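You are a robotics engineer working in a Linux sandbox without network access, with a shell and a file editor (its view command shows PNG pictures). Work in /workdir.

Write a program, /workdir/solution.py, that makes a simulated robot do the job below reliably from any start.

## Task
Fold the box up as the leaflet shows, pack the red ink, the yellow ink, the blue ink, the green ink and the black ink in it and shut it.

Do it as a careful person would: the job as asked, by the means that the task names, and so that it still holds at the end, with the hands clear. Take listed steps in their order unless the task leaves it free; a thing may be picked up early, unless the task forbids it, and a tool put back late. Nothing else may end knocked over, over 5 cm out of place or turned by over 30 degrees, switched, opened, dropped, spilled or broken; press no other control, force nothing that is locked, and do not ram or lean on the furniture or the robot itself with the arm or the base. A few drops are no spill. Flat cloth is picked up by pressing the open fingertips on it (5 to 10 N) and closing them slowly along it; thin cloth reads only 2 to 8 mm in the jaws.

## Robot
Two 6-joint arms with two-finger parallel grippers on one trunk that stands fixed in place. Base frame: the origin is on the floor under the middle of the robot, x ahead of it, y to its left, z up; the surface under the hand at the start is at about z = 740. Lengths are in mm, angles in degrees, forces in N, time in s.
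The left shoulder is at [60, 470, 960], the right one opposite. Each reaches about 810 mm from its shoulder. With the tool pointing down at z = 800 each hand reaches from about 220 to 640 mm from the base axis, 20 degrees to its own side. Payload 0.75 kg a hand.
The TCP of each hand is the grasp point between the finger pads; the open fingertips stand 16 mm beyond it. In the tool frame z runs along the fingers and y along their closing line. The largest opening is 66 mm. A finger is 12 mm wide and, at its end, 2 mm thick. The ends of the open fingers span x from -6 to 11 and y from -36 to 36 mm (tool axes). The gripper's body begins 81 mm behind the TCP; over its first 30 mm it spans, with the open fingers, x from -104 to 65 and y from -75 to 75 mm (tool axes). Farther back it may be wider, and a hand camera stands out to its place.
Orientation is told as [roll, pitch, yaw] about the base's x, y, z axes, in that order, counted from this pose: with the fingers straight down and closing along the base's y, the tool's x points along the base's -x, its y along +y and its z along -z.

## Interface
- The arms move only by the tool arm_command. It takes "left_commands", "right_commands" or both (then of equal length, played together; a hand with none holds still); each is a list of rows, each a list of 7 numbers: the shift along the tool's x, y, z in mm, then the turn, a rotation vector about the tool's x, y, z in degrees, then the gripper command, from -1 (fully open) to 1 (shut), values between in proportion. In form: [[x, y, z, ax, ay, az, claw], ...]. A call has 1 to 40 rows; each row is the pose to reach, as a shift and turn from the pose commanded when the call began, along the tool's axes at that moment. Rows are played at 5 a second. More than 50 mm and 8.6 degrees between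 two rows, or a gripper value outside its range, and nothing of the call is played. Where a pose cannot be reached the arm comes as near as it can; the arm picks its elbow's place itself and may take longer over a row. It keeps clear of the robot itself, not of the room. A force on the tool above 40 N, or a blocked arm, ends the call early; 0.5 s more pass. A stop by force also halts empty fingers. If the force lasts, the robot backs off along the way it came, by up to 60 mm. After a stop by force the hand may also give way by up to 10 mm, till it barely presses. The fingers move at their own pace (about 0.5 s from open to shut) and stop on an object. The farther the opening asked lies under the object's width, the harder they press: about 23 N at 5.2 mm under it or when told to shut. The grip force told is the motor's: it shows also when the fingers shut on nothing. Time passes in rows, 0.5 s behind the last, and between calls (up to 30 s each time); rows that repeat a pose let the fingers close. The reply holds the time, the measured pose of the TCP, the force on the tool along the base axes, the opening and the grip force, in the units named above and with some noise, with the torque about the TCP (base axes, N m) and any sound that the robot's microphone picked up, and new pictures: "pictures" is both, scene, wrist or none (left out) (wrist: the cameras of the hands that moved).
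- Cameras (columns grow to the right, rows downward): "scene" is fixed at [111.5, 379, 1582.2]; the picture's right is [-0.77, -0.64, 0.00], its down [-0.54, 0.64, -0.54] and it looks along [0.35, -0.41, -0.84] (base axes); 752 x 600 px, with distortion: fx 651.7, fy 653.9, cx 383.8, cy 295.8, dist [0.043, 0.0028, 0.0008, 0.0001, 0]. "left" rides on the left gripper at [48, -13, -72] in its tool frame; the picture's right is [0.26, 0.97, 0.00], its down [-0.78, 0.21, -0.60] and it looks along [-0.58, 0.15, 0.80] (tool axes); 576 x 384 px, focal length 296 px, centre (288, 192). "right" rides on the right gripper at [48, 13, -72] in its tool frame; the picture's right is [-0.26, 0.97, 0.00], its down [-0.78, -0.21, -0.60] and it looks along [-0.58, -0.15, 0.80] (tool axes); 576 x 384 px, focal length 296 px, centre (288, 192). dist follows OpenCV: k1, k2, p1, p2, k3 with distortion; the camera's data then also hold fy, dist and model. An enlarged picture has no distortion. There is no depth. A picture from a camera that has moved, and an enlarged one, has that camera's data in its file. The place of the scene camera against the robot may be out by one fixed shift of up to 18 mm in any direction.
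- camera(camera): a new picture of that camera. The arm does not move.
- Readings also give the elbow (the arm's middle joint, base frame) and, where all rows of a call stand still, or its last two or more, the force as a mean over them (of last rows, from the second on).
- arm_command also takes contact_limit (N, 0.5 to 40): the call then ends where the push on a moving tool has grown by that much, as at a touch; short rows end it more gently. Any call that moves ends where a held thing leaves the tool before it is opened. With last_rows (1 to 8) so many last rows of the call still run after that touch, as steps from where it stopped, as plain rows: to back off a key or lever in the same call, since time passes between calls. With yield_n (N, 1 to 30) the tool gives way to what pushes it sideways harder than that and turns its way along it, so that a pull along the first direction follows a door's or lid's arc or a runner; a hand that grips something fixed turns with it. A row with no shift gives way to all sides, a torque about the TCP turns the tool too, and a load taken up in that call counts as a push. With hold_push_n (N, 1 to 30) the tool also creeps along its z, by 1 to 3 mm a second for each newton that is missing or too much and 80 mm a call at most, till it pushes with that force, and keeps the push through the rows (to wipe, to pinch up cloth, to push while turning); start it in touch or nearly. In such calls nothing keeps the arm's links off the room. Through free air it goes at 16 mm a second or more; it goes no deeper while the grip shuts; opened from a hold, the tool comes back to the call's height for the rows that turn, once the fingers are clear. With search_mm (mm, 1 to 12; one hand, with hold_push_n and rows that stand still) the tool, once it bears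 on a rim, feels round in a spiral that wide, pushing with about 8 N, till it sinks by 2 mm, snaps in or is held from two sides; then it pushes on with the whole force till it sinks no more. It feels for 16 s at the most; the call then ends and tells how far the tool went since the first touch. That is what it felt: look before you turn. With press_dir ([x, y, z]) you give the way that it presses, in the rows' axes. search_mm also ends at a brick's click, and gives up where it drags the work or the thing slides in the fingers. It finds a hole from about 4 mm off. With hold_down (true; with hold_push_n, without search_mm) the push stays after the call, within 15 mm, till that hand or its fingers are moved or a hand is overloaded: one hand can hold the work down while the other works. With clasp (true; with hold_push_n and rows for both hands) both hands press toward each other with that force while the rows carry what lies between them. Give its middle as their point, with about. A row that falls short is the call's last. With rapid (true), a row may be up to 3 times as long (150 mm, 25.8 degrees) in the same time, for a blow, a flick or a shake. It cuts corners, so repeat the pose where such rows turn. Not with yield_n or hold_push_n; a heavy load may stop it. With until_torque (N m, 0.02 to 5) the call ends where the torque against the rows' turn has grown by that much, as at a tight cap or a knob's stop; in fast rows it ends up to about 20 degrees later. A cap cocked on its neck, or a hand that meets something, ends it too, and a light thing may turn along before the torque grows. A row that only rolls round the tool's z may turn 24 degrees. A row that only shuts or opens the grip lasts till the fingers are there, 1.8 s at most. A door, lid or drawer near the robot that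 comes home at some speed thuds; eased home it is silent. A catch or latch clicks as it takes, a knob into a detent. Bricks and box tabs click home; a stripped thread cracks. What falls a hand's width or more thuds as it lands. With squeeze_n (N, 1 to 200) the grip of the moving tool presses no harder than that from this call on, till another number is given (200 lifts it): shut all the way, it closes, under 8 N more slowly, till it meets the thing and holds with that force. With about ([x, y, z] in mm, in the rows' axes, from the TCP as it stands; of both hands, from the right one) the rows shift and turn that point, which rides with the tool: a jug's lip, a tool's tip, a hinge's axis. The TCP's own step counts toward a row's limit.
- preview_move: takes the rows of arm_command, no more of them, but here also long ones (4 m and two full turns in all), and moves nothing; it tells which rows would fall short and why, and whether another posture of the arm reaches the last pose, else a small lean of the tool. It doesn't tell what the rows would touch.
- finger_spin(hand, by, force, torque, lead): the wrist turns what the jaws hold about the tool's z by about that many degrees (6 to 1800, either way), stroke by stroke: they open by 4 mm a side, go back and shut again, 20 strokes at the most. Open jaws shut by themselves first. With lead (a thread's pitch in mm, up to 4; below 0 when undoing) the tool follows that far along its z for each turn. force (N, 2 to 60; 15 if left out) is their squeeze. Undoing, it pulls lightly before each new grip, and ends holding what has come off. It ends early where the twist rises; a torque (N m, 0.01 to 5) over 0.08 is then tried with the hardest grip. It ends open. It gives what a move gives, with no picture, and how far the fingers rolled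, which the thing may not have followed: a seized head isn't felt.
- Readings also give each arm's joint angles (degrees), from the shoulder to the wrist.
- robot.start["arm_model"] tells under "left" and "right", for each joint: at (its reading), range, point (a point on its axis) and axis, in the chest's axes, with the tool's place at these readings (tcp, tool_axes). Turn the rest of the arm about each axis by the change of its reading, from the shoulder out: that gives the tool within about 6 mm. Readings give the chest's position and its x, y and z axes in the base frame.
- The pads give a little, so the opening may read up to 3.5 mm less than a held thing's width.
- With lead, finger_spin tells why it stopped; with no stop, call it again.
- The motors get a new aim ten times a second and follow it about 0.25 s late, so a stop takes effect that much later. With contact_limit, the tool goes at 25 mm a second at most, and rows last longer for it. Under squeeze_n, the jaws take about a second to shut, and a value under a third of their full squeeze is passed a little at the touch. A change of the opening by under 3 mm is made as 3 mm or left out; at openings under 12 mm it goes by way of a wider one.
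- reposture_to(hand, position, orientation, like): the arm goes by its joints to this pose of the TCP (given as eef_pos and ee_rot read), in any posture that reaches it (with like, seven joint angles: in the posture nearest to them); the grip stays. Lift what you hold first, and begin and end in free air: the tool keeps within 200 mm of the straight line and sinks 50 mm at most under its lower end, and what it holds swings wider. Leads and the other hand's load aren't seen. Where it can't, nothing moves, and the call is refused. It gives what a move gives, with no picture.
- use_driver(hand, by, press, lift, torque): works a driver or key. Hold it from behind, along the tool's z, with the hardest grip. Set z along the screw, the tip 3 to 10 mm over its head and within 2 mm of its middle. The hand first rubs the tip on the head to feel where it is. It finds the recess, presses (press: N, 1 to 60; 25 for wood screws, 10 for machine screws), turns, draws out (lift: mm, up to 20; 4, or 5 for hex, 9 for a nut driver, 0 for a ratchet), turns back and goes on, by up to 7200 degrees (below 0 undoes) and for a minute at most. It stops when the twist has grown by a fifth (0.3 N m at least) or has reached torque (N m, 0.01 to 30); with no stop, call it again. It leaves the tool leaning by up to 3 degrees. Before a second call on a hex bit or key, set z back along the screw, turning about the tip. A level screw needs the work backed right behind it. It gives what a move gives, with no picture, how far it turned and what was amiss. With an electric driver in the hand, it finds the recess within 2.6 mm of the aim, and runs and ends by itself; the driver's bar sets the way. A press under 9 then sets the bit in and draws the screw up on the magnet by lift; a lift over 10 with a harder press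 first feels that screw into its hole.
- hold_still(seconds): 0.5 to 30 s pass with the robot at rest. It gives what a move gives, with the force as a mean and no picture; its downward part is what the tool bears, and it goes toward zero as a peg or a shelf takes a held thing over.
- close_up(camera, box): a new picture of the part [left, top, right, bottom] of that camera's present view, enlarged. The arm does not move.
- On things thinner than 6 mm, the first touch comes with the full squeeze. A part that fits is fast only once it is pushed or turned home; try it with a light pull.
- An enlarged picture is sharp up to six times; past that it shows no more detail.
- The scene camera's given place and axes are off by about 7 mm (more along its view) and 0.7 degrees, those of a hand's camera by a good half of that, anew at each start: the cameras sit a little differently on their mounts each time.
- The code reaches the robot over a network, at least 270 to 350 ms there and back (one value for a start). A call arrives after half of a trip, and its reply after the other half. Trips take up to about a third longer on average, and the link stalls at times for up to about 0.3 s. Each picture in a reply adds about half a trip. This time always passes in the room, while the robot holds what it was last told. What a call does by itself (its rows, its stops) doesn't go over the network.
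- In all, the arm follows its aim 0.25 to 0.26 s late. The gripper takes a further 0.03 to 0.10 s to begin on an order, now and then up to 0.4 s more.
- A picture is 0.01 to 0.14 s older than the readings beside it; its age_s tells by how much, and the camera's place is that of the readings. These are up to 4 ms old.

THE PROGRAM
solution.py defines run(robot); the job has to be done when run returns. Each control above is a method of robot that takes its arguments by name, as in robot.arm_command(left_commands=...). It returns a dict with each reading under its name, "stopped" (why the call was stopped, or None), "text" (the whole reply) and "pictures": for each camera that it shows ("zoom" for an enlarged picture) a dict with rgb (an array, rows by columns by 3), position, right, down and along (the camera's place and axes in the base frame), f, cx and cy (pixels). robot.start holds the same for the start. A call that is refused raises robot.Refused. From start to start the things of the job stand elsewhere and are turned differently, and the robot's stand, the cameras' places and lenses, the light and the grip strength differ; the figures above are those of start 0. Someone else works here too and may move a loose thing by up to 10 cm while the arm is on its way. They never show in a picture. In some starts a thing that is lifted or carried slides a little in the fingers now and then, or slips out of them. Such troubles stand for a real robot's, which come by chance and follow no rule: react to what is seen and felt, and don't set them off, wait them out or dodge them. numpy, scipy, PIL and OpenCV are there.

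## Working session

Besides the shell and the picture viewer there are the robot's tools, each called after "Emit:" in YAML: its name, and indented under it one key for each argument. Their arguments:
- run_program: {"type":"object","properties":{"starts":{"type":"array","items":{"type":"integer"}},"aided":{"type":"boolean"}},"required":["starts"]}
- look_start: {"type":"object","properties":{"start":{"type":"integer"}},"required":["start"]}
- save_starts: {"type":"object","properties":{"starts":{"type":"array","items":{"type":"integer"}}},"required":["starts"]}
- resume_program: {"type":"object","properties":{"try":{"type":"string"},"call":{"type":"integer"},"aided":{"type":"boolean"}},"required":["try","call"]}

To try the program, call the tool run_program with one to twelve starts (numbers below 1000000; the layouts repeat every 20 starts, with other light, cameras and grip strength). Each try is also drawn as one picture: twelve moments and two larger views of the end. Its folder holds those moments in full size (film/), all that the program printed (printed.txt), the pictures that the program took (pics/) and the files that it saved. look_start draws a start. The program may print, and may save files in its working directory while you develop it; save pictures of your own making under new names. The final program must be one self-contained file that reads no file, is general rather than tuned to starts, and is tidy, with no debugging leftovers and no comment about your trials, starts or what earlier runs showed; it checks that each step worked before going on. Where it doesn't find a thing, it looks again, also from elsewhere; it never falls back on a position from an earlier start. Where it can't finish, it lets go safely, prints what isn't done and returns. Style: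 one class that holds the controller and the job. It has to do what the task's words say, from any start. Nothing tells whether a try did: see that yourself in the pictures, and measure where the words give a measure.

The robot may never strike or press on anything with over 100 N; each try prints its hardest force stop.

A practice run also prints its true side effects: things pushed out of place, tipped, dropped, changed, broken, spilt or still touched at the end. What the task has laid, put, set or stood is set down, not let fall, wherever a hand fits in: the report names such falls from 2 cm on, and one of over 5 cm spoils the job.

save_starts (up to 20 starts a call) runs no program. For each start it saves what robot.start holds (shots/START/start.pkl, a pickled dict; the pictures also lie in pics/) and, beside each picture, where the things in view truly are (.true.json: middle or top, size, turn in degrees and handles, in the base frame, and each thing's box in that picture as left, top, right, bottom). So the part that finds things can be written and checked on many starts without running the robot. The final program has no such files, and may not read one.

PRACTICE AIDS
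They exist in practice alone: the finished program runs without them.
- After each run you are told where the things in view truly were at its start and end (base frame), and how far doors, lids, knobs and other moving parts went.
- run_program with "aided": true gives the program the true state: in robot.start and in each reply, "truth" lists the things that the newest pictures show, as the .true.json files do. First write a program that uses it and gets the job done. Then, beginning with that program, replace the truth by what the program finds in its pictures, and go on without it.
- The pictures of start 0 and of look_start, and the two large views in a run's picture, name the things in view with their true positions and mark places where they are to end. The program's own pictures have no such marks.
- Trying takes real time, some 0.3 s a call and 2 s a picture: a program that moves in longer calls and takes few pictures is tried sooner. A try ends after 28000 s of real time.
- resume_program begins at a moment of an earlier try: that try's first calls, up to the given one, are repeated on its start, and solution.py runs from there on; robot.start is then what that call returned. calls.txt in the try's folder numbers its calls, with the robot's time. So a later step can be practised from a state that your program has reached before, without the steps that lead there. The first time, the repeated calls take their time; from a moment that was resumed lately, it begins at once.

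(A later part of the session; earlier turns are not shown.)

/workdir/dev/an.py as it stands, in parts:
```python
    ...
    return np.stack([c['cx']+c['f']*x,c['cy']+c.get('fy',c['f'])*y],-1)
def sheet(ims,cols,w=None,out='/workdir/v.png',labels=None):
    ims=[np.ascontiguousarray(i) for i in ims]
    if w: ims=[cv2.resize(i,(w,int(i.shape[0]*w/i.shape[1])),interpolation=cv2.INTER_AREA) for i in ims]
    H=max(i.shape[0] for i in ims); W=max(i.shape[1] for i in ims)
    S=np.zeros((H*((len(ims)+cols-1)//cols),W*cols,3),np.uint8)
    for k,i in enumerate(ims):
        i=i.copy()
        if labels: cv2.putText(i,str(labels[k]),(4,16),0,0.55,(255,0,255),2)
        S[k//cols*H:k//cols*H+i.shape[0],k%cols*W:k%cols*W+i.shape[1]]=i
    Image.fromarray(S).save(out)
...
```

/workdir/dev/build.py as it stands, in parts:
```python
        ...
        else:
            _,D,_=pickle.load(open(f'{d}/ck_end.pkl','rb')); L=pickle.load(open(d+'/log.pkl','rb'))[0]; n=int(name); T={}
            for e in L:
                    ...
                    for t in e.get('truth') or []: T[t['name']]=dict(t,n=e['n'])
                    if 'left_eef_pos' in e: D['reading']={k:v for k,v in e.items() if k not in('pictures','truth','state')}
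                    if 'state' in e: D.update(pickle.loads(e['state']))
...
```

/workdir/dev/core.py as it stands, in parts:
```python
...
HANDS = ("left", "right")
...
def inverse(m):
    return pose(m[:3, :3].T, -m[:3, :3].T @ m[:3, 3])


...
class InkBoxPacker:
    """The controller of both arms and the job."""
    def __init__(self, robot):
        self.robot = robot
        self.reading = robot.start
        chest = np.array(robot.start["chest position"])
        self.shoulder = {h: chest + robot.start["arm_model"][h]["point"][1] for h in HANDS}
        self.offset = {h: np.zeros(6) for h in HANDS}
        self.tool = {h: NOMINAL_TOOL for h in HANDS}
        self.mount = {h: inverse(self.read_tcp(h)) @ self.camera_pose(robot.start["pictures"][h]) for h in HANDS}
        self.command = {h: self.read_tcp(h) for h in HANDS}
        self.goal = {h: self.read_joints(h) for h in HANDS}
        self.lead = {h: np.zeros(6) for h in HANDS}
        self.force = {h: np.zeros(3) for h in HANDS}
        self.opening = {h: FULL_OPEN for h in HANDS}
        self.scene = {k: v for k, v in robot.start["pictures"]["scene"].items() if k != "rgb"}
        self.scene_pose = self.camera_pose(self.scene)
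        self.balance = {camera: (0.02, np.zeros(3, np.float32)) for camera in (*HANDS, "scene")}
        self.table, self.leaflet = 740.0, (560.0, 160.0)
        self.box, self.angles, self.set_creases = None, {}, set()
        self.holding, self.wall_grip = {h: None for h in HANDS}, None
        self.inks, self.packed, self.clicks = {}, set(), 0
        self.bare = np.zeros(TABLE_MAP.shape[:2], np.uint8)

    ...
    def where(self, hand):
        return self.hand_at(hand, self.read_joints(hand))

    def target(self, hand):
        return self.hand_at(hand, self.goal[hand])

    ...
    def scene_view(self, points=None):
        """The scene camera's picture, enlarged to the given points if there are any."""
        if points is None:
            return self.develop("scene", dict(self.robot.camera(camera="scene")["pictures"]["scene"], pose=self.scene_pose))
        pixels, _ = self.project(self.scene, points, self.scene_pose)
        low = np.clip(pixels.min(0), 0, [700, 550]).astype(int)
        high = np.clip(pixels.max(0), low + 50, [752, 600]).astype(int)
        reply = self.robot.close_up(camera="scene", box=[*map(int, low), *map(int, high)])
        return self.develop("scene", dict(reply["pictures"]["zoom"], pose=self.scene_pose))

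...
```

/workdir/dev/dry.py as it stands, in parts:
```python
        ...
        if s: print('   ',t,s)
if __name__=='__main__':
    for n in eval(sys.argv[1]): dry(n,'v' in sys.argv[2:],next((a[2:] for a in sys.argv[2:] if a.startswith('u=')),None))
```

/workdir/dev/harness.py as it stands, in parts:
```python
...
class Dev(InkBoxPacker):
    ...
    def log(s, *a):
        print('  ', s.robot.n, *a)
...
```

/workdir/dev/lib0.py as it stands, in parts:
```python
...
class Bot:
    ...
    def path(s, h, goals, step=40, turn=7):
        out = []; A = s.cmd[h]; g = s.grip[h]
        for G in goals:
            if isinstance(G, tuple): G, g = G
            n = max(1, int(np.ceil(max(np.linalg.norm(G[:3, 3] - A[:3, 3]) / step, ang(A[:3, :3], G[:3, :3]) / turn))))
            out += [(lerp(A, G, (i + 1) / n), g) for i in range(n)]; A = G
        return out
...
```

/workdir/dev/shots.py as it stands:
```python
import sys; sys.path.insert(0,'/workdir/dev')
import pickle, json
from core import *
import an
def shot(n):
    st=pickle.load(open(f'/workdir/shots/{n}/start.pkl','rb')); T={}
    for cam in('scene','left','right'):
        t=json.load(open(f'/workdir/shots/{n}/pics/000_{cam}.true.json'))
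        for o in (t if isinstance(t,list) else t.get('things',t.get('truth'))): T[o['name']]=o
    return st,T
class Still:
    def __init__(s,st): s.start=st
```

```bash
cd /workdir; ./pr 47_13 | awk '/raise the front wall/{p=1} p' | head -75
```

```text
== 321 t618 raise the front wall
   331 see q0.97 (361 -205 181)  e(-0 1 -1)  | 
   339 see q0.98 (361 -205 181)  e(-0 0 -1)  | 
   351 see q0.97 (349 -189 180)  e(-0 0 -1)  | 
   358 see q0.98 (349 -188 180)  e(-1 -0 -1)  | 
   366 see q0.98 (349 -187 180)  e(-1 0 -1)  | 
   367 down [110  -2   1] F [ 2  0 10]  d(1 -0 1) 
   368 in [100  -2   2] F [22  7  2]  d(1 -0 1) 
   369 pried [75  6 58] F [15 10  1]  d(1 -0 1) 
   371 popped [109  -4   3] F [-3 -2  2]  d(1 -0 1) 
   372 under [100  -3   1] F [18  9  3]  d(1 -0 1) 
   373 top [ 3  0 90] F [17  8  1] ffe=88 fw=82 wt=10 iw=5 d(1 1 -0) 
   379 see q0.90 (350 -188 180) fw:49 e(-1 0 -0)  | ffe=84 fw=46 wt=5 iw=1
== 379 t723 roll the front wall in till it clicks
   387 see q0.89 (344 -104 179)  e(-2 -1 0)  | fw=42
   389 bent [ 46 -59  51] F [ 10 -21  16] fs=79 fw=95 wt=58 ns=78 iw=13 nfe=123 d(2 1 -0) op41/0
   391 eased [  42 -139   61] F [-7  9 -5] fw=54 wt=33 iw=2 nfe=84 d(2 1 1) op34/0
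   392 rolled [ 45 -72  23] F [ 7 -9  7] fs=91 fw=89 wt=98 ns=91 iw=54 nfe=90 d(2 1 -0) op40/2
   395 pinched [ 46 -69   7] F [-2 -2 -3] ffe=90 wt=70 ns=88 iw=110 d(1 1 -0) op8/30
   397 wiped 10 [ 46 -69   6] F [ 1  5 22]  d(1 1 -0) op8/30
   399 wiped 16 [ 45 -70   5] F [-3 10 26] wt=75 iw=105 d(1 1 -0) op8/30
   401 wiped 22 [ 45 -70   5] F [-2 10 30] wt=79 iw=101 d(1 1 -0) op8/30
   ! 402 ['heard: click, click', 'stopped in row 8 (right hand): the force on the tool passed its limit at 40 N (the readings are from after the']
Trying to roll the front wall in till it clicks: stopped in row 8 (right hand): the force on the tool passed its limit at 40 N (the readings are from after the stop); the commanded pose is now the mea
== 402 t778 find the box again
   420 VISION q0.79 (345 -109 179) fw:96 ns:88 nfe:83 nbe:82 fs:89 ffe:83 fbe:83 e(-1 1 -0) ffe-7 fw+7 wt-80 iw-99 nfe-7 | 
   422 inks red[412  49]e3 yellow[508  50]e3 blue[458  99]e3 green[595 -35]e2 black[343  57]e3
== 422 t813 roll the front wall in till it clicks
   429 VISION q0.84 (346 -108 179)  e(-2 0 -0) wt-80 iw-99 | 
   438 VISION q0.85 (346 -107 179)  e(-3 -1 -0) wt-80 iw-99 | 
   439 bent [ 45 -84  76] F [ 6 -8  3]  d(3 1 0) op30/0
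   441 eased [  44 -140   62] F [-8  9 -4]  d(3 1 0) op35/0
   442 rolled [ 44 -80  13] F [  7 -13   2]  d(3 1 0) op40/0
   445 pinched [ 44 -69   4] F [-7 11  0]  d(2 2 0) op9/19
   447 wiped 10 [ 44 -69   3] F [-6 18 15]  d(2 2 0) op9/18
   449 wiped 16 [ 43 -70   3] F [ 0  5 18]  d(2 2 0) op9/18
   451 wiped 22 [ 44 -70   3] F [-2  9 25]  d(2 2 0) op9/18
   455 wiped 10 [ 46 -69  10] F [ 7 -7 22]  d(2 2 0) op8/22
   457 wiped 16 [ 45 -69  10] F [ 3  0 30]  d(2 2 0) op8/22
   459 wiped 22 [ 45 -70   9] F [ 7 -8 30]  d(2 2 0) op8/21
   463 wiped 10 [ 45 -70   9] F [-2  9 24]  d(2 2 0) op8/17
   465 wiped 16 [ 45 -70   9] F [ 6 -7 24]  d(2 2 0) op8/17
   467 wiped 22 [ 45 -70   8] F [ 4 -4 27] wt=82 iw=99 d(2 2 0) op8/17
   479 VISION q0.90 (345 -108 179) fw:89 wt:54 iw:36 e(-1 -1 -0) wt-28 iw-61 | 
== 479 t919 roll the front wall in till it clicks
   486 VISION q0.90 (345 -108 179)  e(-2 -1 -0) wt-25 iw-62 | 
   495 VISION q0.90 (345 -108 179)  e(-1 -1 -0) wt-23 iw-62 | 
   497 rolled [ 46 -81  12] F [  7 -14   2]  d(1 1 0) op40/0
   500 pinched [ 45 -70   4] F [-7 10 -2]  d(0 2 0) op8/20
   502 wiped 10 [ 45 -69   3] F [-4 13 15]  d(0 1 0) op8/20
   504 wiped 16 [ 45 -69   3] F [ 1  1 19]  d(0 1 0) op8/21
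   506 wiped 22 [ 44 -69   3] F [-3  8 26]  d(0 1 0) op8/20
   510 wiped 10 [ 47 -69  11] F [ 3  0 24]  d(0 1 0) op8/22
   512 wiped 16 [ 47 -70  10] F [-3  9 31]  d(0 1 0) op8/22
   514 wiped 22 [ 47 -70  10] F [ 6 -3 31]  d(0 1 0) op8/22
   518 wiped 10 [ 47 -69   9] F [ 7 -8 22]  d(0 0 0) op8/17
   520 wiped 16 [ 47 -69   9] F [ 2  0 26]  d(0 0 0) op8/18
   522 wiped 22 [ 47 -69   6] F [ 0  5 27]  d(0 0 0) op8/17
   534 VISION q0.90 (346 -108 178) fw:89 wt:56 iw:38 e(-1 -0 -1) wt-26 iw-59 | 
== 534 t1010 roll the front wall in till it clicks
   541 VISION q0.90 (346 -108 178)  e(-2 -0 -1) wt-25 iw-61 | 
   550 VISION q0.90 (346 -108 178)  e(-1 -1 -1) wt-23 iw-61 | 
   552 rolled [ 45 -81  12] F [  7 -14   2]  d(1 1 1) op40/0
   555 pinched [ 45 -69   5] F [-1 -2  0]  d(0 1 1) op8/22
   557 wiped 10 [ 45 -70   3] F [-9 19 15]  d(0 1 1) op8/21
   559 wiped 16 [ 45 -70   3] F [-7 15 21]  d(0 1 1) op8/21
   561 wiped 22 [ 45 -70   3] F [ 0  2 23]  d(0 1 1) op8/20
   565 wiped 10 [ 47 -70   7] F [ 5 -4 20]  d(0 0 1) op8/23
   567 wiped 16 [ 47 -70   7] F [-3 11 29]  d(0 0 1) op8/22
   569 wiped 22 [ 47 -70   7] F [ 4 -4 28]  d(0 0 1) op8/22
   573 wiped 10 [ 47 -70  11] F [-1  7 24]  d(0 1 1) op9/18
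   575 wiped 16 [ 46 -70   8] F [ 1  5 24]  d(0 1 1) op9/18
   577 wiped 22 [ 46 -70   7] F [ 0  4 29]  d(0 1 1) op9/17
   589 VISION q0.90 (346 -108 178) fw:88 wt:56 iw:35 e(-1 -0 -1) wt-26 iw-62 | 
== 589 t1102 roll the front wall in till it clicks
```

```bash
cd /workdir; cat > dev/lg.py <<'E'
import sys,glob,pickle; sys.path.insert(0,'/workdir/dev')
from core import *
import shots
np.set_printoptions(precision=0,suppress=True,linewidth=200)
def folder(r): 
    a,b=r.split('_'); return glob.glob(f'/workdir/runs/{int(a):03d}_start{b}')[0]
def load(r): return pickle.load(open(folder(r)+'/log.pkl','rb'))
def job(e):
    j=InkBoxPacker.__new__(InkBoxPacker); j.__dict__.update(pickle.loads(e['state'])); j.reading=e; return j
def show(r,a,b):
    for e in load(r)[0]:
        if a<=e['n']<=b and 'state' in e and 'left_eef_pos' in e and e['call'] not in('camera','close_up'):
            j=job(e); s=f"{e['n']} {e['call'][:4]}"
            for h in HANDS: s+=f" | {(inverse(j.box)@j.where(h))[:3,3]} aim{(inverse(j.box)@j.target(h))[:3,3]} F{j.box[:3,:3].T@e[h+'_force']} op{e[h+'_opening']:.0f}/{e[h+'_finger_force']:.0f}"
            print(s.replace('. ',' ').replace('.]',']').replace('  ',' '))
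def pics(r): return sorted(glob.glob(folder(r)+'/pics/*.png'))
def sheet(files,cols=3,w=560,out='/workdir/v.png'):
    ims=[cv2.imread(f) if isinstance(f,str) else f for f in files]; ims=[cv2.resize(i,(w,int(i.shape[0]*w/i.shape[1])),interpolation=cv2.INTER_AREA) for i in ims]; h=max(i.shape[0] for i in ims)
    ims=[cv2.copyMakeBorder(i,0,h-i.shape[0],0,0,0) for i in ims]
    for i,f in zip(ims,files):
        if isinstance(f,str): cv2.putText(i,f.split('/')[-1][:-4],(5,18),0,.6,(0,0,255),2)
    ims+=[0*ims[0]]*(-len(ims)%cols); cv2.imwrite(out,np.vstack([np.hstack(ims[i:i+cols]) for i in range(0,len(ims),cols)]))
def picmap(r):
    P=[f for f in pics(r) if not f.split('/')[-1].startswith('000')]; m={}
    for e in load(r)[0][1:]:
        for c,p in e['pictures'].items(): m[e['n']]=P[p['index']]
    return m
if __name__=='__main__':
    if sys.argv[1]=='p': m=picmap(sys.argv[2]); sheet([m[n] for n in m if any(a<=n<=b for a,b in eval(sys.argv[3]))],int(sys.argv[4]) if len(sys.argv)>4 else 3,int(sys.argv[5]) if len(sys.argv)>5 else 480)
    else: show(sys.argv[1],int(sys.argv[2]),int(sys.argv[3]))
E
python dev/lg.py 47_13 392 403; echo; python dev/lg.py 47_19 523 534; ./pr 47_19 | awk '/roll the front/{p=1} /raise the back/{p=0} p' | head -40; ls runs/047_start13/pics | head -8
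```

```text
392 arm_ | [ 47 -72 23] aim[ 48 -70 22] F[ 7 -9 7] op40/2 | [ 3 18 4] aim[ 4 16 5] F[-2 5 19] op0/24
393 arm_ | [ 47 -73 21] aim[ 48 -70 22] F[ 5 -6 6] op40/1 | [-1 61 4] aim[ 0 62 5] F[-4 -3 13] op0/23
394 arm_ | [ 47 -68  7] aim[ 48 -65  7] F[-2 -2 -2] op12/22 | [-3 63 3] aim[ 0 62 5] F[-2 2 19] op0/23
395 hold | [ 47 -69  7] aim[ 48 -65  7] F[-2 -2 -3] op8/30 | [-3 64 3] aim[ 0 62 5] F[-3 3 18] op0/23
396 arm_ | [ 47 -69  6] aim[ 48 -68  5] F[-2 7 23] op8/30 | [-3 64 3] aim[ 0 62 5] F[-2 -0 16] op0/24
397 hold | [ 47 -69  6] aim[ 48 -68  5] F[ 1 5 22] op8/30 | [-3 64 3] aim[ 0 62 5] F[-3 0 17] op0/24
398 arm_ | [ 47 -69  6] aim[ 48 -68  5] F[-4 11 26] op8/30 | [-3 64 3] aim[ 0 62 5] F[-3 1 16] op0/23
399 hold | [ 47 -69  5] aim[ 48 -68  5] F[-3 10 26] op8/30 | [-3 64 3] aim[ 0 62 5] F[-3 2 17] op0/23
400 arm_ | [ 47 -69  5] aim[ 48 -68  5] F[-4 12 31] op8/30 | [-3 64 3] aim[ 0 62 5] F[-3 1 16] op0/24
401 hold | [ 47 -69  5] aim[ 48 -68  5] F[-2 10 30] op8/30 | [-3 64 3] aim[ 0 62 5] F[-2 1 16] op0/23
402 arm_ | [ 49 -70 11] aim[ 48 -67 14] F[-1 3 -0] op8/18 | [-2 64 4] aim[ 0 62 5] F[2 2 4] op0/23
403 arm_ | [ 49 -70 12] aim[ 49 -70 11] F[-1 0 -6] op8/18 | [-3 64 4] aim[-2 64 4] F[1 1 2] op0/24

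523 arm_ | [ 46 -181  54] aim[ 48 -182  54] F[-1 1 3] op30/0 | [-0 22 4] aim[ 3 19 5] F[-0 7 22] op0/26
524 hold | [ 46 -182  53] aim[ 48 -182  54] F[-1 0 3] op30/0 | [-0 22 4] aim[ 3 19 5] F[-1 7 22] op0/26
527 arm_ | [ 47 -144  52] aim[ 48 -142  54] F[ 5 -8 3] op30/0 | [-1 22 4] aim[ 2 19 5] F[-2 7 21] op0/26
528 arm_ | [ 49 -58 49] aim[ 48 -54 50] F[ 7 -17 10] op41/0 | [-1 22 4] aim[ 2 19 5] F[-1 7 22] op0/26
529 hold | [ 49 -58 47] aim[ 48 -54 50] F[ 4 -9 8] op41/0 | [-1 22 4] aim[ 2 19 5] F[-2 6 23] op0/26
530 arm_ | [ 47 -138  62] aim[ 48 -140  62] F[-7 9 -5] op35/0 | [-1 22 4] aim[ 2 19 5] F[-2 7 21] op0/26
531 arm_ | [ 49 -73 19] aim[ 48 -70 22] F[ 5 -9 5] op40/1 | [-0 21 4] aim[ 2 19 5] F[-3 4 20] op0/26
532 arm_ | [ 49 -75 16] aim[ 48 -70 22] F[ 4 -6 4] op40/0 | [-3 61 5] aim[-0 62 5] F[-4 -4 13] op0/26
533 arm_ | [ 45 -67  7] aim[ 48 -65  7] F[ 1 -5 3] op24/26 | [-5 64 4] aim[-0 62 5] F[0 3 3] op0/26
534 arm_ | [ 44 -63 17] aim[ 45 -67  7] F[-7 14 -6] op10/17 | [-7 65 5] aim[-5 64 4] F[-2 4 4] op0/26
== 517 t949 roll the front wall in till it clicks
   526 see q0.91 (339 -99 179)  e(-0 -1 0) wt-11 | fw=38
   528 bent [ 49 -58  49] F [  7 -17  10] nfe=107 fw=92 wt=48 iw=36 d(0 1 -0) op41/0
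   530 eased [  48 -139   62] F [-7  9 -5] nfe=83 fw=52 wt=27 iw=18 d(0 1 -0) op35/0
   531 rolled [ 49 -72  19] F [ 5 -9  5] nfe=90 ns=90 fw=89 wt=94 iw=66 fs=90 d(0 -0 -0) op40/1
   ! 533 ['stopped in row 8 (right hand): the force on the tool passed its limit at 40 N (the readings are from after the']
Trying to roll the front wall in till it clicks: stopped in row 8 (right hand): the force on the tool passed its limit at 40 N (the readings are from after the stop); the commanded pose is now the mea
== 533 t992 find the box again
   551 VISION q0.83 (343 -108 179) fw:94 ns:89 nfe:84 nbe:83 fs:88 ffe:85 fbe:82 e(-1 -1 0) nfe-5 wt-76 iw-103 ffe-5 | wt=76 iw=103 ffe=90
   553 inks red[509 147]e1 yellow[346  80]e1 blue[453  46]e1 green[304 181]e2 black[557   9]e1
== 553 t1029 roll the front wall in till it clicks
   560 VISION q0.90 (343 -109 179)  e(-1 -0 0) wt-76 iw-103 | 
   569 VISION q0.96 (343 -108 179)  e(-1 -1 0) wt-76 iw-103 | 
   570 bent [ 47 -87  77] F [ 5 -8  2]  d(1 1 -0) op30/0
   572 eased [  46 -138   62] F [-6  9 -5]  d(1 1 -0) op35/0
   573 rolled [ 47 -80  12] F [  6 -15   2]  d(1 1 -0) op40/0
   576 pinched [ 47 -67   4] F [-3  2 -2]  d(-1 2 -0) op8/21
   578 wiped 10 [ 47 -68   3] F [ 2  6 15] wt=80 d(-1 2 -0) op8/22
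   ! 579 ['heard: click, click']
   580 wiped 16 [ 47 -68   3] F [-6 19 21] iw=100 d(-1 2 -0) op8/21
   590 see q0.87 (344 -110 179) fw:88 e(0 0 0)  | 
000_left.json
000_left.png
000_right.json
000_right.png
000_scene.json
000_scene.png
006_scene.json
006_scene.png
```

```bash
cd /workdir; ls runs/047_start19; grep -n "^53[1-4]" runs/047_start19/calls.txt | cut -c1-400; python - <<'E'
import sys; sys.path.insert(0,'/workdir/dev')
from lg import *
for r,ns in(('47_19',(531,532,533,534,535)),('47_13',(401,402))):
  for e in load(r)[0]:
    if e['n'] in ns: print(e['n'],e['stopped'],e['time_s'],e['left_joint angles'],e['right_joint angles'],e['left_torque'],e['right_torque'],e['left_elbow'],e['right_elbow'])
E
```

```text
calls.txt
ck_218.pkl
ck_280.pkl
ck_305.pkl
ck_312.pkl
ck_332.pkl
ck_355.pkl
ck_364.pkl
ck_417.pkl
ck_431.pkl
ck_440.pkl
ck_498.pkl
ck_51.pkl
ck_517.pkl
ck_533.pkl
ck_553.pkl
ck_590.pkl
ck_618.pkl
ck_632.pkl
ck_646.pkl
ck_660.pkl
ck_68.pkl
ck_692.pkl
ck_713.pkl
ck_734.pkl
ck_755.pkl
ck_776.pkl
ck_86.pkl
ck_end.pkl
film
film.png
log.pkl
pics
printed.txt
solution.py
531:531 986.5 s arm_command
532:532 990.0 s arm_command
533:533 992.2 s arm_command
534:534 993.4 s arm_command
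531 None 986.5 [64.4, 49.0, 0.0, 68.6, 1.7, 58.6, 58.1] [38.0, 34.7, 0.0, 119.6, 88.8, 33.7, -45.3] [-0.35, -0.02, 0.06] [0.21, 0.01, -0.04] [174.9, 231.0, 1112.1] [233.1, -335.0, 1173.1]
532 None 990.0 [64.4, 49.4, 0.0, 68.4, 1.4, 58.8, 58.1] [31.4, 33.7, 0.0, 122.3, 81.9, 38.2, -49.0] [-0.23, -0.06, -0.03] [0.09, -0.1, 0.03] [174.9, 229.9, 1109.8] [243.9, -357.0, 1176.9]
533 stopped in row 8 (right hand): the force on the tool passed its limit at 40 N (the readings are from after the stop); the commanded pose is now the measured one 992.2 [65.7, 57.0, 0.0, 54.8, -2.3, 70.9, 61.1] [30.8, 33.7, 0.0, 122.4, 81.7, 38.3, -48.3] [-0.72, -0.19, 0.0] [0.09, -0.01, -0.11] [177.1, 211.1, 1074.0] [244.9, -359.0, 1177.0]
534 None 993.4 [65.7, 55.9, 0.0, 55.0, -2.2, 70.8, 61.0] [30.6, 33.6, 0.0, 122.3, 81.9, 38.3, -48.8] [0.43, 0.25, 0.02] [-0.05, -0.02, -0.01] [175.9, 212.9, 1079.0] [246.1, -359.9, 1176.9]
535 None 995.2 [65.9, 55.3, 0.0, 54.9, -2.0, 70.2, 61.1] [31.0, 33.6, 0.0, 122.3, 81.9, 38.3, -48.8] [-0.21, -0.03, -0.02] [-0.05, -0.04, -0.01] [175.0, 214.1, 1081.9] [244.9, -359.1, 1177.0]
401 None 775.3 [62.9, 55.8, 0.0, 57.6, 2.7, 66.8, 65.6] [28.5, 33.1, 0.0, 123.1, 87.1, 34.5, -53.6] [0.3, 0.02, 0.0] [0.19, 0.08, 0.08] [188.0, 219.0, 1078.9] [248.0, -367.8, 1178.8]
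402 stopped in row 8 (right hand): the force on the tool passed its limit at 40 N (the readings are from after the stop); the commanded pose is now the measured one 777.8 [63.0, 55.1, 0.0, 57.6, 2.8, 67.8, 65.8] [28.5, 33.0, 0.0, 123.1, 87.0, 34.7, -53.4] [0.13, -0.06, -0.03] [-0.17, -0.07, -0.06] [187.0, 220.1, 1082.9] [248.0, -367.8, 1178.8]
```

```bash
cd /workdir; ./pr 47_0 | awk '/raise the back/{p=1} p' | grep -v "carry\|took\|inks" | head -75
```

```text
== 446 t845 raise the back wall
   454 see q0.85 (341 -92 180)  e(1 -2 -0)  | 
   459 see q0.86 (340 -91 180)  e(0 -2 -1)  | 
   463 see q0.92 (356 -87 179)  e(1 -1 -1)  | 
   468 under [ 13 270  39] F [-6 -1 -7]  d(-8 -8 2) op0/18
   470 100 [ 11  46 195] F [ 6  6 -2] lid=11 d(-10 -7 2) op0/18
   475 see q0.84 (364 -78 181) bw:45 e(2 -2 -0) lid-11 | bw=44
== 475 t897 fold the near wing in
   480 see q0.91 (365 -78 181)  e(1 -2 -0) lid-11 | 
   482 gripped [112 176 107] F [5 2 5] lid=1 d(-1 2 0) op2/23
   483 top [ 75 171 111] F [12  8  4] nW=144 lid=-10 flap=-12 d(-2 2 1) op4/23
   489 see q0.92 (367 -79 181) bw:46 nW:86 e(0 -0 -1)  | nW=86 lid=-6 flap=-2
== 489 t938 fold the far wing in
   494 see q0.93 (367 -78 181)  e(-0 -1 -1)  | 
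   496 gripped [-106  180  103] F [-2  3  4] lid=-1 d(0 1 1) op2/23
   497 top [-67 139 136] F [-11  -3  -2] nbe=87 lid=-9 flap=-30 fW=146 d(-1 1 1) op3/23
   503 see q0.89 (367 -78 181) bw:48 fW:88 e(0 -2 -1)  | lid=-6 flap=-10 fW=87
== 503 t980 fold the flap
   508 see q0.93 (367 -78 181)  e(0 -1 -1)  | 
   510 gripped [  3 224 135] F [0 3 5] lid=-1 flap=-1 d(-0 1 1) op2/23
   511 top [ -2 230  57] F [7 7 3] flap=124 d(-0 2 -0) op2/23
   517 VISION q0.95 (368 -79 181) bw:28 flap:73 e(-0 -2 -1) bw-16 | nbe=84 flap=72
== 517 t1018 pack the red ink
   527 see q0.85 (367 -79 181)  e(0 -1 -1)  | bw=26
   544 packed red [ 0.4 -2.7  0. ]
== 544 t1067 pack the yellow ink
   547 see q0.92 (367 -80 181)  e(-0 -1 -1)  | 
   565 packed yellow [-0.1 -1.8  0. ]
== 565 t1104 pack the blue ink
   568 see q0.96 (368 -80 181)  e(-1 -0 -1)  | 
   586 packed blue [-1.5  2.8  0. ]
== 586 t1138 pack the green ink
   589 see q0.94 (367 -79 181)  e(-0 -1 -1)  | 
   607 packed green [-1.4 -1.6  0. ]
== 607 t1172 pack the black ink
   610 see q0.94 (368 -80 181)  e(-0 -0 -1)  | 
   628 packed black [-0.7 -0.8  0. ]
== 628 t1208 shut the lid
   637 see q0.95 (368 -80 181)  e(-0 -0 -1)  | 
   640 up [  1  85 100] F [7 5 3] bw=88 lid=6 d(0 1 1) op60/0
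   641 ajar [-1 53 51] F [6 4 6] lid=63 wt=77 fbe=90 d(0 1 -0) op64/1
   645 see q0.94 (368 -79 181)  e(-1 -1 -0)  | nbe=90
   646 at flap [ -1 -74  95] F [ 6 -8  4]  d(1 1 0) op50/0
   647 tuck 66 90 [  0 -64  84] F [  7 -11   6] lid=69 flap=78 d(1 1 0) op50/0
   648 tuck 69 108 [ -4 -61  78] F [  8 -20  12] bw=86 lid=77 flap=82 d(-0 2 0) op50/0
   649 tuck 80 104 [ -5 -61  78] F [  9 -25  27]  d(-2 3 0) op51/3
   650 off [   3 -101   83] F [-7  7 -7] bw=90 lid=80 flap=66 d(-2 2 0) op50/0
   651 down [-2 48 34] F [ 0  5 15] lid=85 flap=42 d(-2 1 0) op65/5
   ! 653 ['stopped in row 3 (right hand): the held thing left the tool; the commanded pose is now the measured one']
Trying to shut the lid: stopped in row 3 (right hand): the held thing left the tool; the commanded pose is now the measured one
== 653 t1256 find the box again
   671 VISION q0.91 (370 -67 182) bw:49 lid:54 flap:60 nbe:108 nW:85 fbe:113 fW:86 e(1 -1 -0) nbe+22 fbe+26 | nbe=86 bw=52 lid=51 flap=64 fbe=86
== 673 t1291 shut the lid
   681 VISION q0.94 (370 -67 182)  e(0 -1 -0) nbe+23 fbe+29 | 
   684 up [ 0 65 75] F [ 9 17 18] nbe=108 bw=73 lid=58 fW=85 fbe=113 d(-9 -6 1) op64/2
   685 ajar [ 0 57 70] F [ 6 11 21] bw=79 fW=88 fbe=116 d(-9 -6 1) op66/6
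   689 see q0.87 (381 -61 182)  e(-1 -1 -1)  | bw=82 lid=60
   690 at flap [ -1 -54 125] F [ 6 -8  3] nbe=89 lid=69 fbe=89 d(1 1 1) op50/0
   691 tuck 63 90 [ -1 -45 110] F [ 6 -8  4] bw=86 lid=74 d(1 1 1) op50/0
   692 tuck 66 108 [  2 -42 100] F [ 5 -8  4]  d(0 1 1) op50/0
   693 tuck 80 104 [  1 -48  71] F [1 0 6] bw=90 lid=84 flap=53 d(0 0 1) op50/0
   694 off [ -2 -98  84] F [-6  7 -7] flap=45 d(0 0 1) op50/0
   695 down [ 1 48 34] F [ 1  4 16] flap=40 d(-1 -1 1) op65/4
   ! 697 ['stopped in row 3 (right hand): the held thing left the tool; the commanded pose is now the measured one']
Trying to shut the lid: stopped in row 3 (right hand): the held thing left the tool; the commanded pose is now the measured one
== 697 t1343 find the box again
   715 VISION q0.95 (382 -57 183) bw:87 lid:83 flap:60 nbe:77 nW:77 fbe:77 fW:75 e(-0 -1 -0) nbe-13 nW-11 fW-14 fbe-13 | ns=90 flap=56 fs=91
== 717 t1378 shut the lid
   723 VISION q0.92 (381 -57 183)  e(-0 -1 -0) nbe-12 nW-11 fW-14 fbe-14 | 
   ! 724 ['stopped in row 7 (left hand): the force on the tool passed its limit at 40 N (the readings are from after the ']
Trying to shut the lid: stopped in row 7 (left hand): the force on the tool passed its limit at 40 N (the readings are from after the stop); the commanded pose is now the measured one
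== 724 t1395 find the box again
   741 VISION q0.86 (387 -69 183) bw:85 lid:83 flap:48 nbe:75 nW:77 fbe:75 fW:76 e(1 -1 -1) nbe-14 nW-11 flap+20 fW-12 fbe-15 | bw=87 wt=85 iw=94 flap=28
== 743 t1427 fold the flap
   749 VISION q0.81 (388 -69 183)  e(0 -1 -1) nbe-13 nW-10 fW-13 fbe-15 | 
```

```bash
cd /workdir; python dev/lg.py 47_0 645 653; for s in 11 17 5 19; do echo; python dev/lg.py 47_$s $(./pr 47_$s | awk '/at flap/{print $1, $1+5}'); done; python dev/lg.py p 47_0 "[(643,671)]" 3 560
```

```text
646 arm_ | [ -0 -73 95] aim[ 0 -69 96] F[ 6 -8 4] op50/0 | [-1 53 50] aim[-0 55 51] F[3 2 7] op63/1
647 arm_ | [ 1 -63 84] aim[ 0 -63 84] F[ 7 -11  6] op50/0 | [-1 52 47] aim[ 0 54 49] F[6 6 6] op63/1
648 arm_ | [ -4 -59 78] aim[ 0 -58 74] F[ 8 -20 12] op50/0 | [-3 54 45] aim[ 0 53 47] F[ 7 10 9] op63/0
649 arm_ | [ -7 -58 78] aim[ 0 -62 49] F[ 9 -25 27] op51/3 | [-5 53 44] aim[ 0 50 38] F[11 21 21] op63/0
650 arm_ | [ 1 -99 83] aim[ -0 -100  85] F[-7 7 -7] op50/0 | [-4 50 39] aim[ 0 50 38] F[4 6 7] op64/2
651 arm_ | [  1 -100  83] aim[ -0 -100  85] F[-5 6 -6] op50/0 | [-5 49 34] aim[ 0 49 32] F[-0 5 15] op65/5
652 hold | [  1 -100  84] aim[ -0 -100  85] F[-4 4 -6] op50/0 | [-4 49 34] aim[ 0 49 32] F[ 2 6 14] op65/4
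653 arm_ | [  1 -100  85] aim[ -0 -100  85] F[-1 2 0] op50/0 | [-2 48 60] aim[ 0 49 140] F[ 1 -0 -0] op63/1

564 arm_ | [ 1 -68 98] aim[ -0 -68 99] F[ 4 -7 4] op50/0 | [-1 52 53] aim[-0 54 51] F[4 3 6] op63/1
565 arm_ | [ 0 -61 88] aim[ -0 -62 88] F[ 6 -9 4] op50/0 | [-1 52 51] aim[-0 54 49] F[-1 1 6] op63/0
566 arm_ | [ -2 -58 78] aim[ -0 -57 78] F[ 4 -12  5] op50/0 | [-2 53 47] aim[-0 53 47] F[1 4 5] op63/0
567 arm_ | [ -2 -60 56] aim[ -0 -62 49] F[ 1 -5 8] op50/0 | [-3 51 39] aim[-0 49 37] F[ 7 8 10] op64/3
568 arm_ | [ 0 -99 84] aim[ -0 -100  85] F[-6 7 -6] op50/0 | [-2 49 38] aim[-0 49 37] F[5 3 7] op63/2
569 arm_ | [  0 -100  84] aim[ -0 -100  85] F[-6 6 -5] op50/0 | [-0 49 30] aim[-0 49 32] F[ 1 0 10] op64/2

696 arm_ | [ 0 -66 95] aim[ 0 -63 95] F[ 4 -6 4] op50/0 | [-2 55 50] aim[-1 56 51] F[3 2 5] op62/1
697 arm_ | [ -1 -56 85] aim[ 0 -57 83] F[ 5 -9 5] op50/0 | [-2 55 47] aim[ 0 54 49] F[4 4 4] op64/0
698 arm_ | [ -1 -52 73] aim[ -0 -52 73] F[ 4 -11  4] op50/0 | [-2 55 46] aim[ 0 53 47] F[5 6 7] op65/1
699 arm_ | [ 0 -55 67] aim[ -0 -55 65] F[-1 -1 3] op50/0 | [-2 54 44] aim[ 0 52 44] F[ 7 8 10] op65/3
700 arm_ | [  0 -102  83] aim[ -0 -100  85] F[-6 7 -6] op50/0 | [-3 54 43] aim[ 0 52 44] F[5 5 8] op65/1
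701 arm_ | [  1 -102  83] aim[ -0 -100  85] F[-5 5 -6] op50/0 | [-2 51 28] aim[ 0 49 32] F[ 6 7 12] op62/24

613 arm_ | [ -0 -70 98] aim[ 0 -68 99] F[ 6 -6 2] op50/0 | [ 1 52 51] aim[ 1 53 51] F[5 5 5] op63/0
614 arm_ | [ 0 -62 89] aim[ 0 -62 87] F[ 5 -11  4] op50/0 | [ 1 52 49] aim[ 0 54 49] F[5 4 6] op63/0
615 arm_ | [ -1 -57 79] aim[ 0 -57 77] F[ 6 -12  5] op50/0 | [ 1 53 45] aim[ 0 53 47] F[5 6 6] op63/0
616 arm_ | [ -2 -59 56] aim[ 0 -61 50] F[ 1 -4 8] op50/0 | [-1 52 38] aim[ 0 50 38] F[ 8 10 11] op64/3
617 arm_ | [ 0 -99 86] aim[  0 -100  85] F[-7 7 -6] op50/0 | [-0 50 37] aim[ 0 50 38] F[6 5 8] op63/1
618 arm_ | [ -0 -100  86] aim[  0 -100  85] F[-6 6 -4] op50/0 | [ 1 50 29] aim[ 0 49 32] F[ 2 1 10] op63/3

794 arm_ | [ 2 -68 102] aim[ -0 -67 103] F[ 6 -7 2] op50/0 | [ 0 51 51] aim[ 0 52 51] F[4 4 5] op63/1
795 arm_ | [ 1 -60 89] aim[ -0 -61 89] F[ 7 -11  4] op49/0 | [-1 53 49] aim[-0 54 49] F[-1 -1 5] op63/0
796 arm_ | [ -0 -56 81] aim[ -0 -56 79] F[ 6 -12  6] op50/0 | [-2 54 47] aim[-0 53 47] F[1 3 4] op63/0
797 arm_ | [ -1 -59 56] aim[ 0 -61 50] F[ 4 -7 8] op50/1 | [-2 52 38] aim[ 0 49 37] F[ 5 11 11] op64/4
798 arm_ | [ -1 -98 84] aim[  0 -100  85] F[-7 7 -7] op50/0 | [-1 50 37] aim[ 0 49 37] F[4 6 8] op64/2
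799 arm_ | [ -0 -99 84] aim[  0 -100  85] F[-7 8 -6] op50/0 | [-0 50 29] aim[-0 49 32] F[ 0 1 10] op64/3
```

View /workdir/v.png

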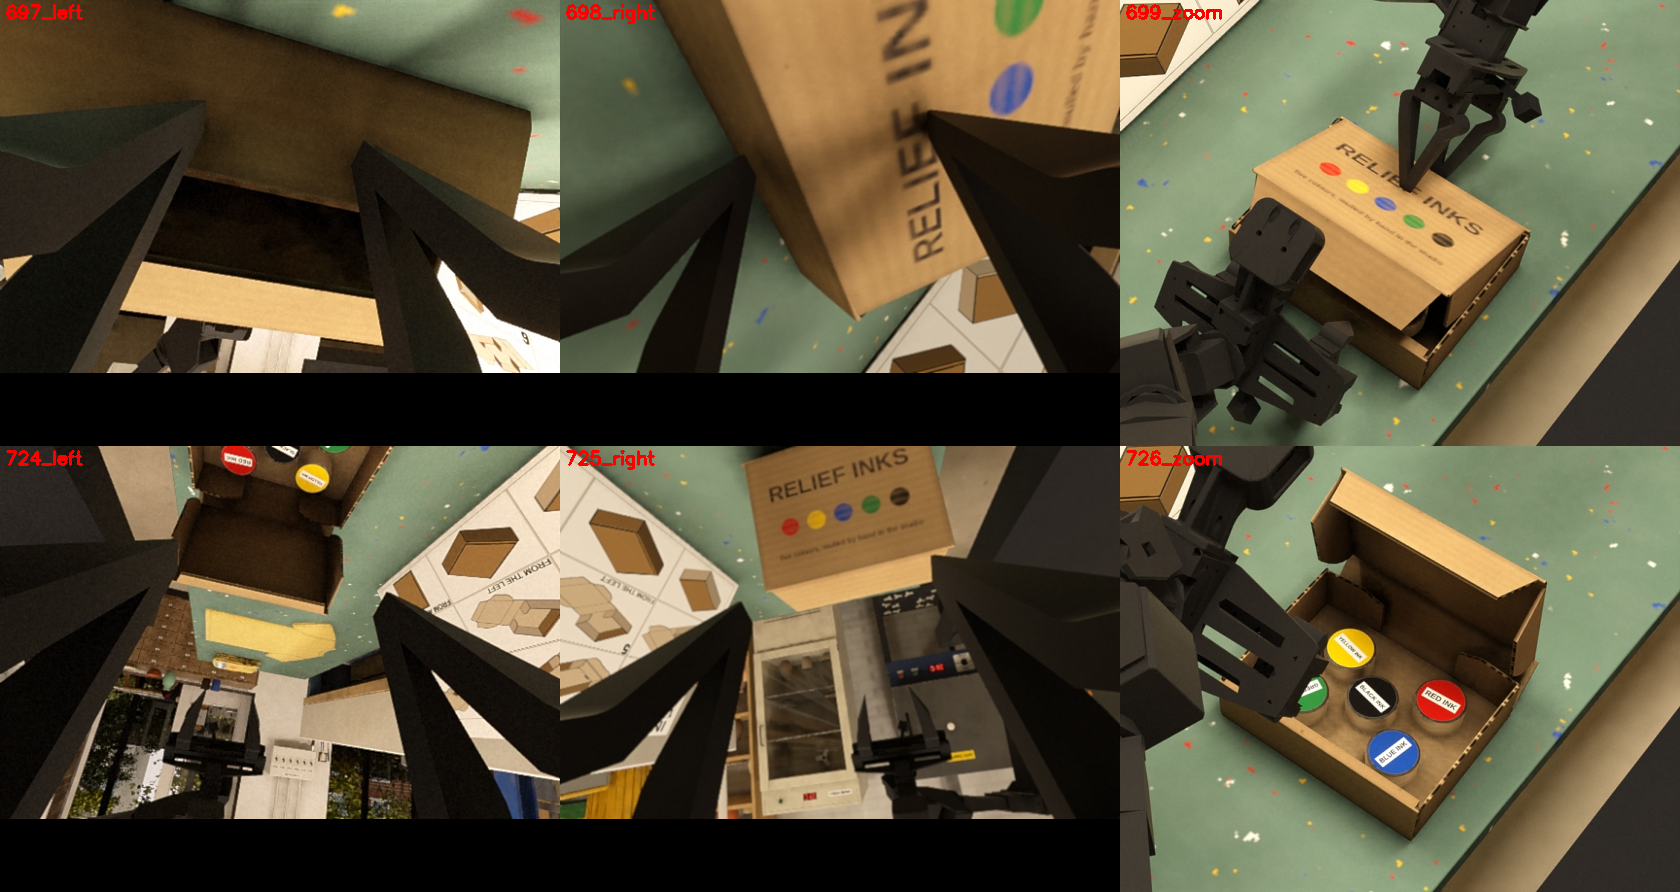

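```bash
cd /workdir; ./pr 47_13 | head -32 | tail -29; python dev/lg.py 47_13 55 60; echo; ./pr 47_5 | awk '/put the/{p=1} /stand the far/{p=0} p'; echo;  ./pr 47_19 | awk '/stand the far/{p=1} /raise the front/{p=0} p'
```

```text
   51 inks red[363 -19]e3 yellow[457 -32]e5 blue[458  99]e3 green[598 -38]e6 black[343  57]e3
== 51 t98 put the red ink aside
   51 carry red left 10.0 [363. -19. 747.] [412.  48. 747.] [ 0. -0. -1.]
   55 inks red[364 -20]e4
   57 took [ -67 -228    7] F [  9 -15   4]  d(0 0 0) op41/30
   ! 58 ['stopped in row 3 (left hand): the held thing left the tool; the commanded pose is now the measured one']
Trying to put the red ink aside: stopped in row 3 (left hand): the held thing left the tool; the commanded pose is now the measured one
== 58 t112 find the box again
   75 see q0.73 (311 -251 183)  e(1 1 -0)  | 
   77 inks yellow[458 -30]e4 green[596 -35]e3
== 77 t141 put the red ink aside
   77 carry red left 10.0 [364.2 -20.1 747. ] [412.  48. 747.] [ 0. -0. -1.]
   81 inks red[365 -15]e3
   83 took [ -67 -234    5] F [ 10 -16   4]  d(-1 -1 0) op41/30
   94 inks red[414  48]e5 yellow[459 -31]e5 blue[460  98]e5 green[601 -37]e7
== 94 t172 put the yellow ink aside
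   94 carry yellow left 8.8 [458.7 -31.1 747. ] [510.  46. 747.] [ 0.2 -0.3 -0.9]
   99 inks yellow[458 -31]e5
   101 took [-158 -211    6] F [ 6 -8  5]  d(-1 -1 0) op41/30
   112 inks yellow[511  48]e7 green[601 -40]e9
== 112 t199 stand the far side up
   121 see q0.73 (311 -250 183)  e(0 0 -0)  | 
   130 see q0.66 (312 -251 183)  e(-0 -0 -0)  | 
   142 see q0.82 (357 -188 181)  e(-0 -0 -1)  | 
   150 see q0.78 (356 -188 181)  e(0 0 -1)  | 
   158 see q0.77 (357 -188 181)  e(-0 0 -1)  | 
   159 down [57 -2  0] F [ 7  1 10]  d(-1 0 1) 
   160 in [47  0  0] F [18  4  3]  d(-1 0 -0) 
   161 pried [44  0 17] F [23  5 -5] fs=20 d(1 1 -1) 
56 arm_ | [ -67 -228  8] aim[ -64 -227  7] F[-3 3 3] op66/0 | [-10 181 263] aim[-10 181 261] F[-4 -1 -1] op66/0
57 arm_ | [ -67 -228  7] aim[ -64 -227  7] F[ 9 -14  4] op41/30 | [-10 181 263] aim[-10 181 261] F[-3 -1 -0] op66/0
58 arm_ | [ -65 -228  45] aim[ -64 -227  43] F[-0 2 -0] op0/23 | [-10 181 264] aim[-10 181 261] F[-2 -1 2] op66/0
59 arm_ | [ -67 -225  57] aim[ -65 -228  45] F[-2 1 -5] op0/23 | [-10 181 263] aim[-10 181 264] F[-2 -1 2] op66/0
60 arm_ | [ -68 -224  61] aim[ -65 -228  45] F[ 2 -3 -4] op26/0 | [-10 181 263] aim[-10 181 264] F[-2 -0 2] op66/0

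== 52 t111 put the red ink aside
   52 carry red left 10.0 [320.    7.1 746.9] [314.   60.  746.9] [ 0. -0. -1.]
   56 inks red[320   6]e1
   58 took [ 175 -196    6] F [ 3 -6  4]  d(0 0 0) op41/33
   69 inks red[315  61]e2 yellow[640  40]e1 blue[427  22]e1 green[366 114]e2
== 69 t139 put the blue ink aside
   69 carry blue left 10.0 [427.5  22.2 746.9] [432.   46.  746.9] [ 0. -0. -1.]
   74 inks blue[427  23]e1
   76 took [  70 -227    3] F [ 0 -2  2]  d(0 0 0) op0/26
Trying to put the blue ink aside: the blue ink was missed
== 76 t152 find the box again
   92 see q0.86 (470 -210 173)  e(-0 0 -0)  | 
   94 inks red[315  62]e3 blue[492  21]e1 green[366 116]e3
== 94 t180 put the blue ink aside
   94 carry blue left 7.8 [491.7  20.7 746.9] [454.   48.  746.9] [ 0.3  0.  -0.9]
   99 inks yellow[639  40]e0 blue[492  21]e1 black[524  64]e2
   101 took [   6 -232    4] F [ 8 -7  3]  d(0 -0 0) op40/32
   112 inks blue[454  49]e2 black[525  63]e2

== 86 t158 stand the far side up
   93 see q0.83 (399 -248 148)  e(-0 -0 0)  | 
   103 see q0.86 (368 -188 151)  e(0 0 -0)  | 
   112 see q0.81 (368 -187 151)  e(-0 -1 -0)  | 
   120 see q0.79 (369 -187 151)  e(-0 -1 -0)  | 
   133 see q0.86 (380 -182 170)  e(-0 0 0)  | 
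   140 see q0.84 (381 -182 170)  e(-1 0 0)  | 
   148 see q0.86 (381 -182 170)  e(-0 -1 -0)  | 
   161 see q0.84 (377 -182 173)  e(-1 0 -0)  | 
   169 see q0.84 (377 -182 173)  e(-1 -0 -0)  | 
   177 see q0.88 (377 -181 173)  e(-1 -1 -0)  | 
   190 see q0.86 (370 -183 176)  e(-0 0 0)  | 
   197 see q0.86 (371 -183 176)  e(-1 0 0)  | 
   205 see q0.88 (371 -184 176)  e(-1 1 0)  | 
   206 down [60 -1  2] F [ 9  5 13]  d(1 -1 -0) 
   207 in [49 -1  3] F [24  7  0]  d(1 -0 -0) 
   208 pried [46 -1 20] F [23  5 -4] fs=22 d(2 -0 -1) 
   210 popped [59  1  3] F [-10  -6   4] fs=7 d(2 -0 -1) 
   211 under [48  4  5] F [13  6 -4]  d(2 -0 -1) 
   212 top [-20   3  25] F [11  6  5] fs=136 d(2 -0 -1) 
   218 see q0.93 (370 -185 175) fs:80 e(-1 1 -0)  | fs=81
== 218 t372 stand the near side up
   223 see q0.93 (414 -185 173)  e(-1 0 0)  | 
   232 see q0.89 (415 -185 173)  e(-0 -0 0)  | 
   240 see q0.92 (415 -184 173)  e(-0 -1 0)  | 
   252 see q0.90 (423 -180 178)  e(-0 -0 0)  | 
   259 see q0.92 (424 -180 178)  e(-1 0 0)  | 
   267 see q0.91 (424 -180 178)  e(-1 -0 -1)  | 
   268 down [56 -2  2] F [ 4  4 19]  d(1 0 1) 
   269 in [47  1  2] F [13  5  3]  d(-0 0 1) 
   270 pried [44 -1 22] F [ 9  3 -8] ns=26 d(-1 -1 2) 
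   272 popped [57 -4  3] F [-2 -2  3] ns=9 d(-1 -1 2) 
   273 under [46 -3  3] F [10  4  5]  d(-1 -1 2) 
   274 top [-19   0  19] F [14  8 20] nfe=-8 ns=140 nbe=-8 d(-3 -2 3) 
   280 VISION q0.94 (428 -178 181) ns:86 e(-1 0 -1) nfe+13 nbe+13 | nfe=-13 ns=87 nbe=-13
== 280 t490 fold the near back ear in
   289 VISION q0.90 (427 -178 182)  e(0 -0 -0) nfe+13 nbe+13 | 
   297 VISION q0.89 (427 -178 182)  e(-0 -1 -0) nfe+13 nbe+13 | 
   299 ear [75 21 19] F [2 4 2] ns=64 nbe=141 d(0 1 0) op34/0
   305 see q0.96 (427 -179 182) nbe:83 ns:71 e(-0 0 -0) nfe+12 | ns=70 nbe=84
== 305 t542 fold the near front ear in
   311 see q0.94 (428 -179 182)  e(-1 0 -0) nfe+12 | 
   ! 312 ['stopped in row 7 (right hand): the force on the tool passed its limit at 55 N (the readings are from after the']
Trying to fold the near front ear in: stopped in row 7 (right hand): the force on the tool passed its limit at 55 N (the readings are from after the stop); the commanded pose is now the measured one
== 312 t555 find the box again
   330 VISION q0.94 (431 -176 183) ns:77 nbe:85 fs:81 e(-0 1 -0) nfe+13 | ns=77
   332 inks yellow[346  80]e1 green[304 181]e2 black[556   8]e0
== 332 t591 fold the near front ear in
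   339 VISION q0.93 (431 -176 183)  e(-0 0 -0) nfe+13 | 
   347 VISION q0.92 (432 -176 183)  e(-1 0 -0) nfe+13 | 
   349 ear [ 73 -24  22] F [-8 -9 -4] nfe=139 ns=72 d(1 -0 0) op34/0
   355 see q0.98 (432 -176 183) nfe:82 ns:74 e(-1 1 -0)  | nfe=83
== 355 t639 straighten the near side
   359 nudged [58  0 41] F [9 7 3] ns=92 d(1 -0 0) 
   364 see q0.99 (432 -176 183) ns:88 e(-1 1 -0)  | ns=88
== 364 t655 fold the far front ear in
   373 see q0.96 (431 -176 183)  e(-1 -1 -0)  | 
   381 see q0.97 (431 -176 183)  e(-0 -1 -0)  | 
   394 see q0.97 (362 -203 183)  e(-0 -0 -0)  | 
   401 see q0.95 (362 -203 183)  e(-0 -1 -0)  | 
   409 see q0.93 (364 -204 183)  e(-2 0 -0)  | 
   411 ear [-79 -21  25] F [ 7  3 -1] ffe=141 fs=67 d(2 -0 0) op34/0
   417 see q0.95 (363 -203 183) ffe:84 fs:69 e(-1 -0 -0)  | ffe=84 fs=70
== 417 t751 fold the far back ear in
   423 see q0.95 (363 -203 183)  e(-1 -0 -0)  | 
   425 ear [-76  22  21] F [11  6  2] fbe=140 fs=67 d(1 0 0) op34/0
   431 see q0.98 (363 -204 183) fbe:84 fs:66 e(-1 0 -0)  | fbe=83
== 431 t783 straighten the far side
   435 nudged [-61  -1  43] F [-13  -6  -3] fs=92 d(1 -0 0) 
   440 see q0.97 (363 -204 182) fs:82 e(-1 0 -1)  | fs=82
```

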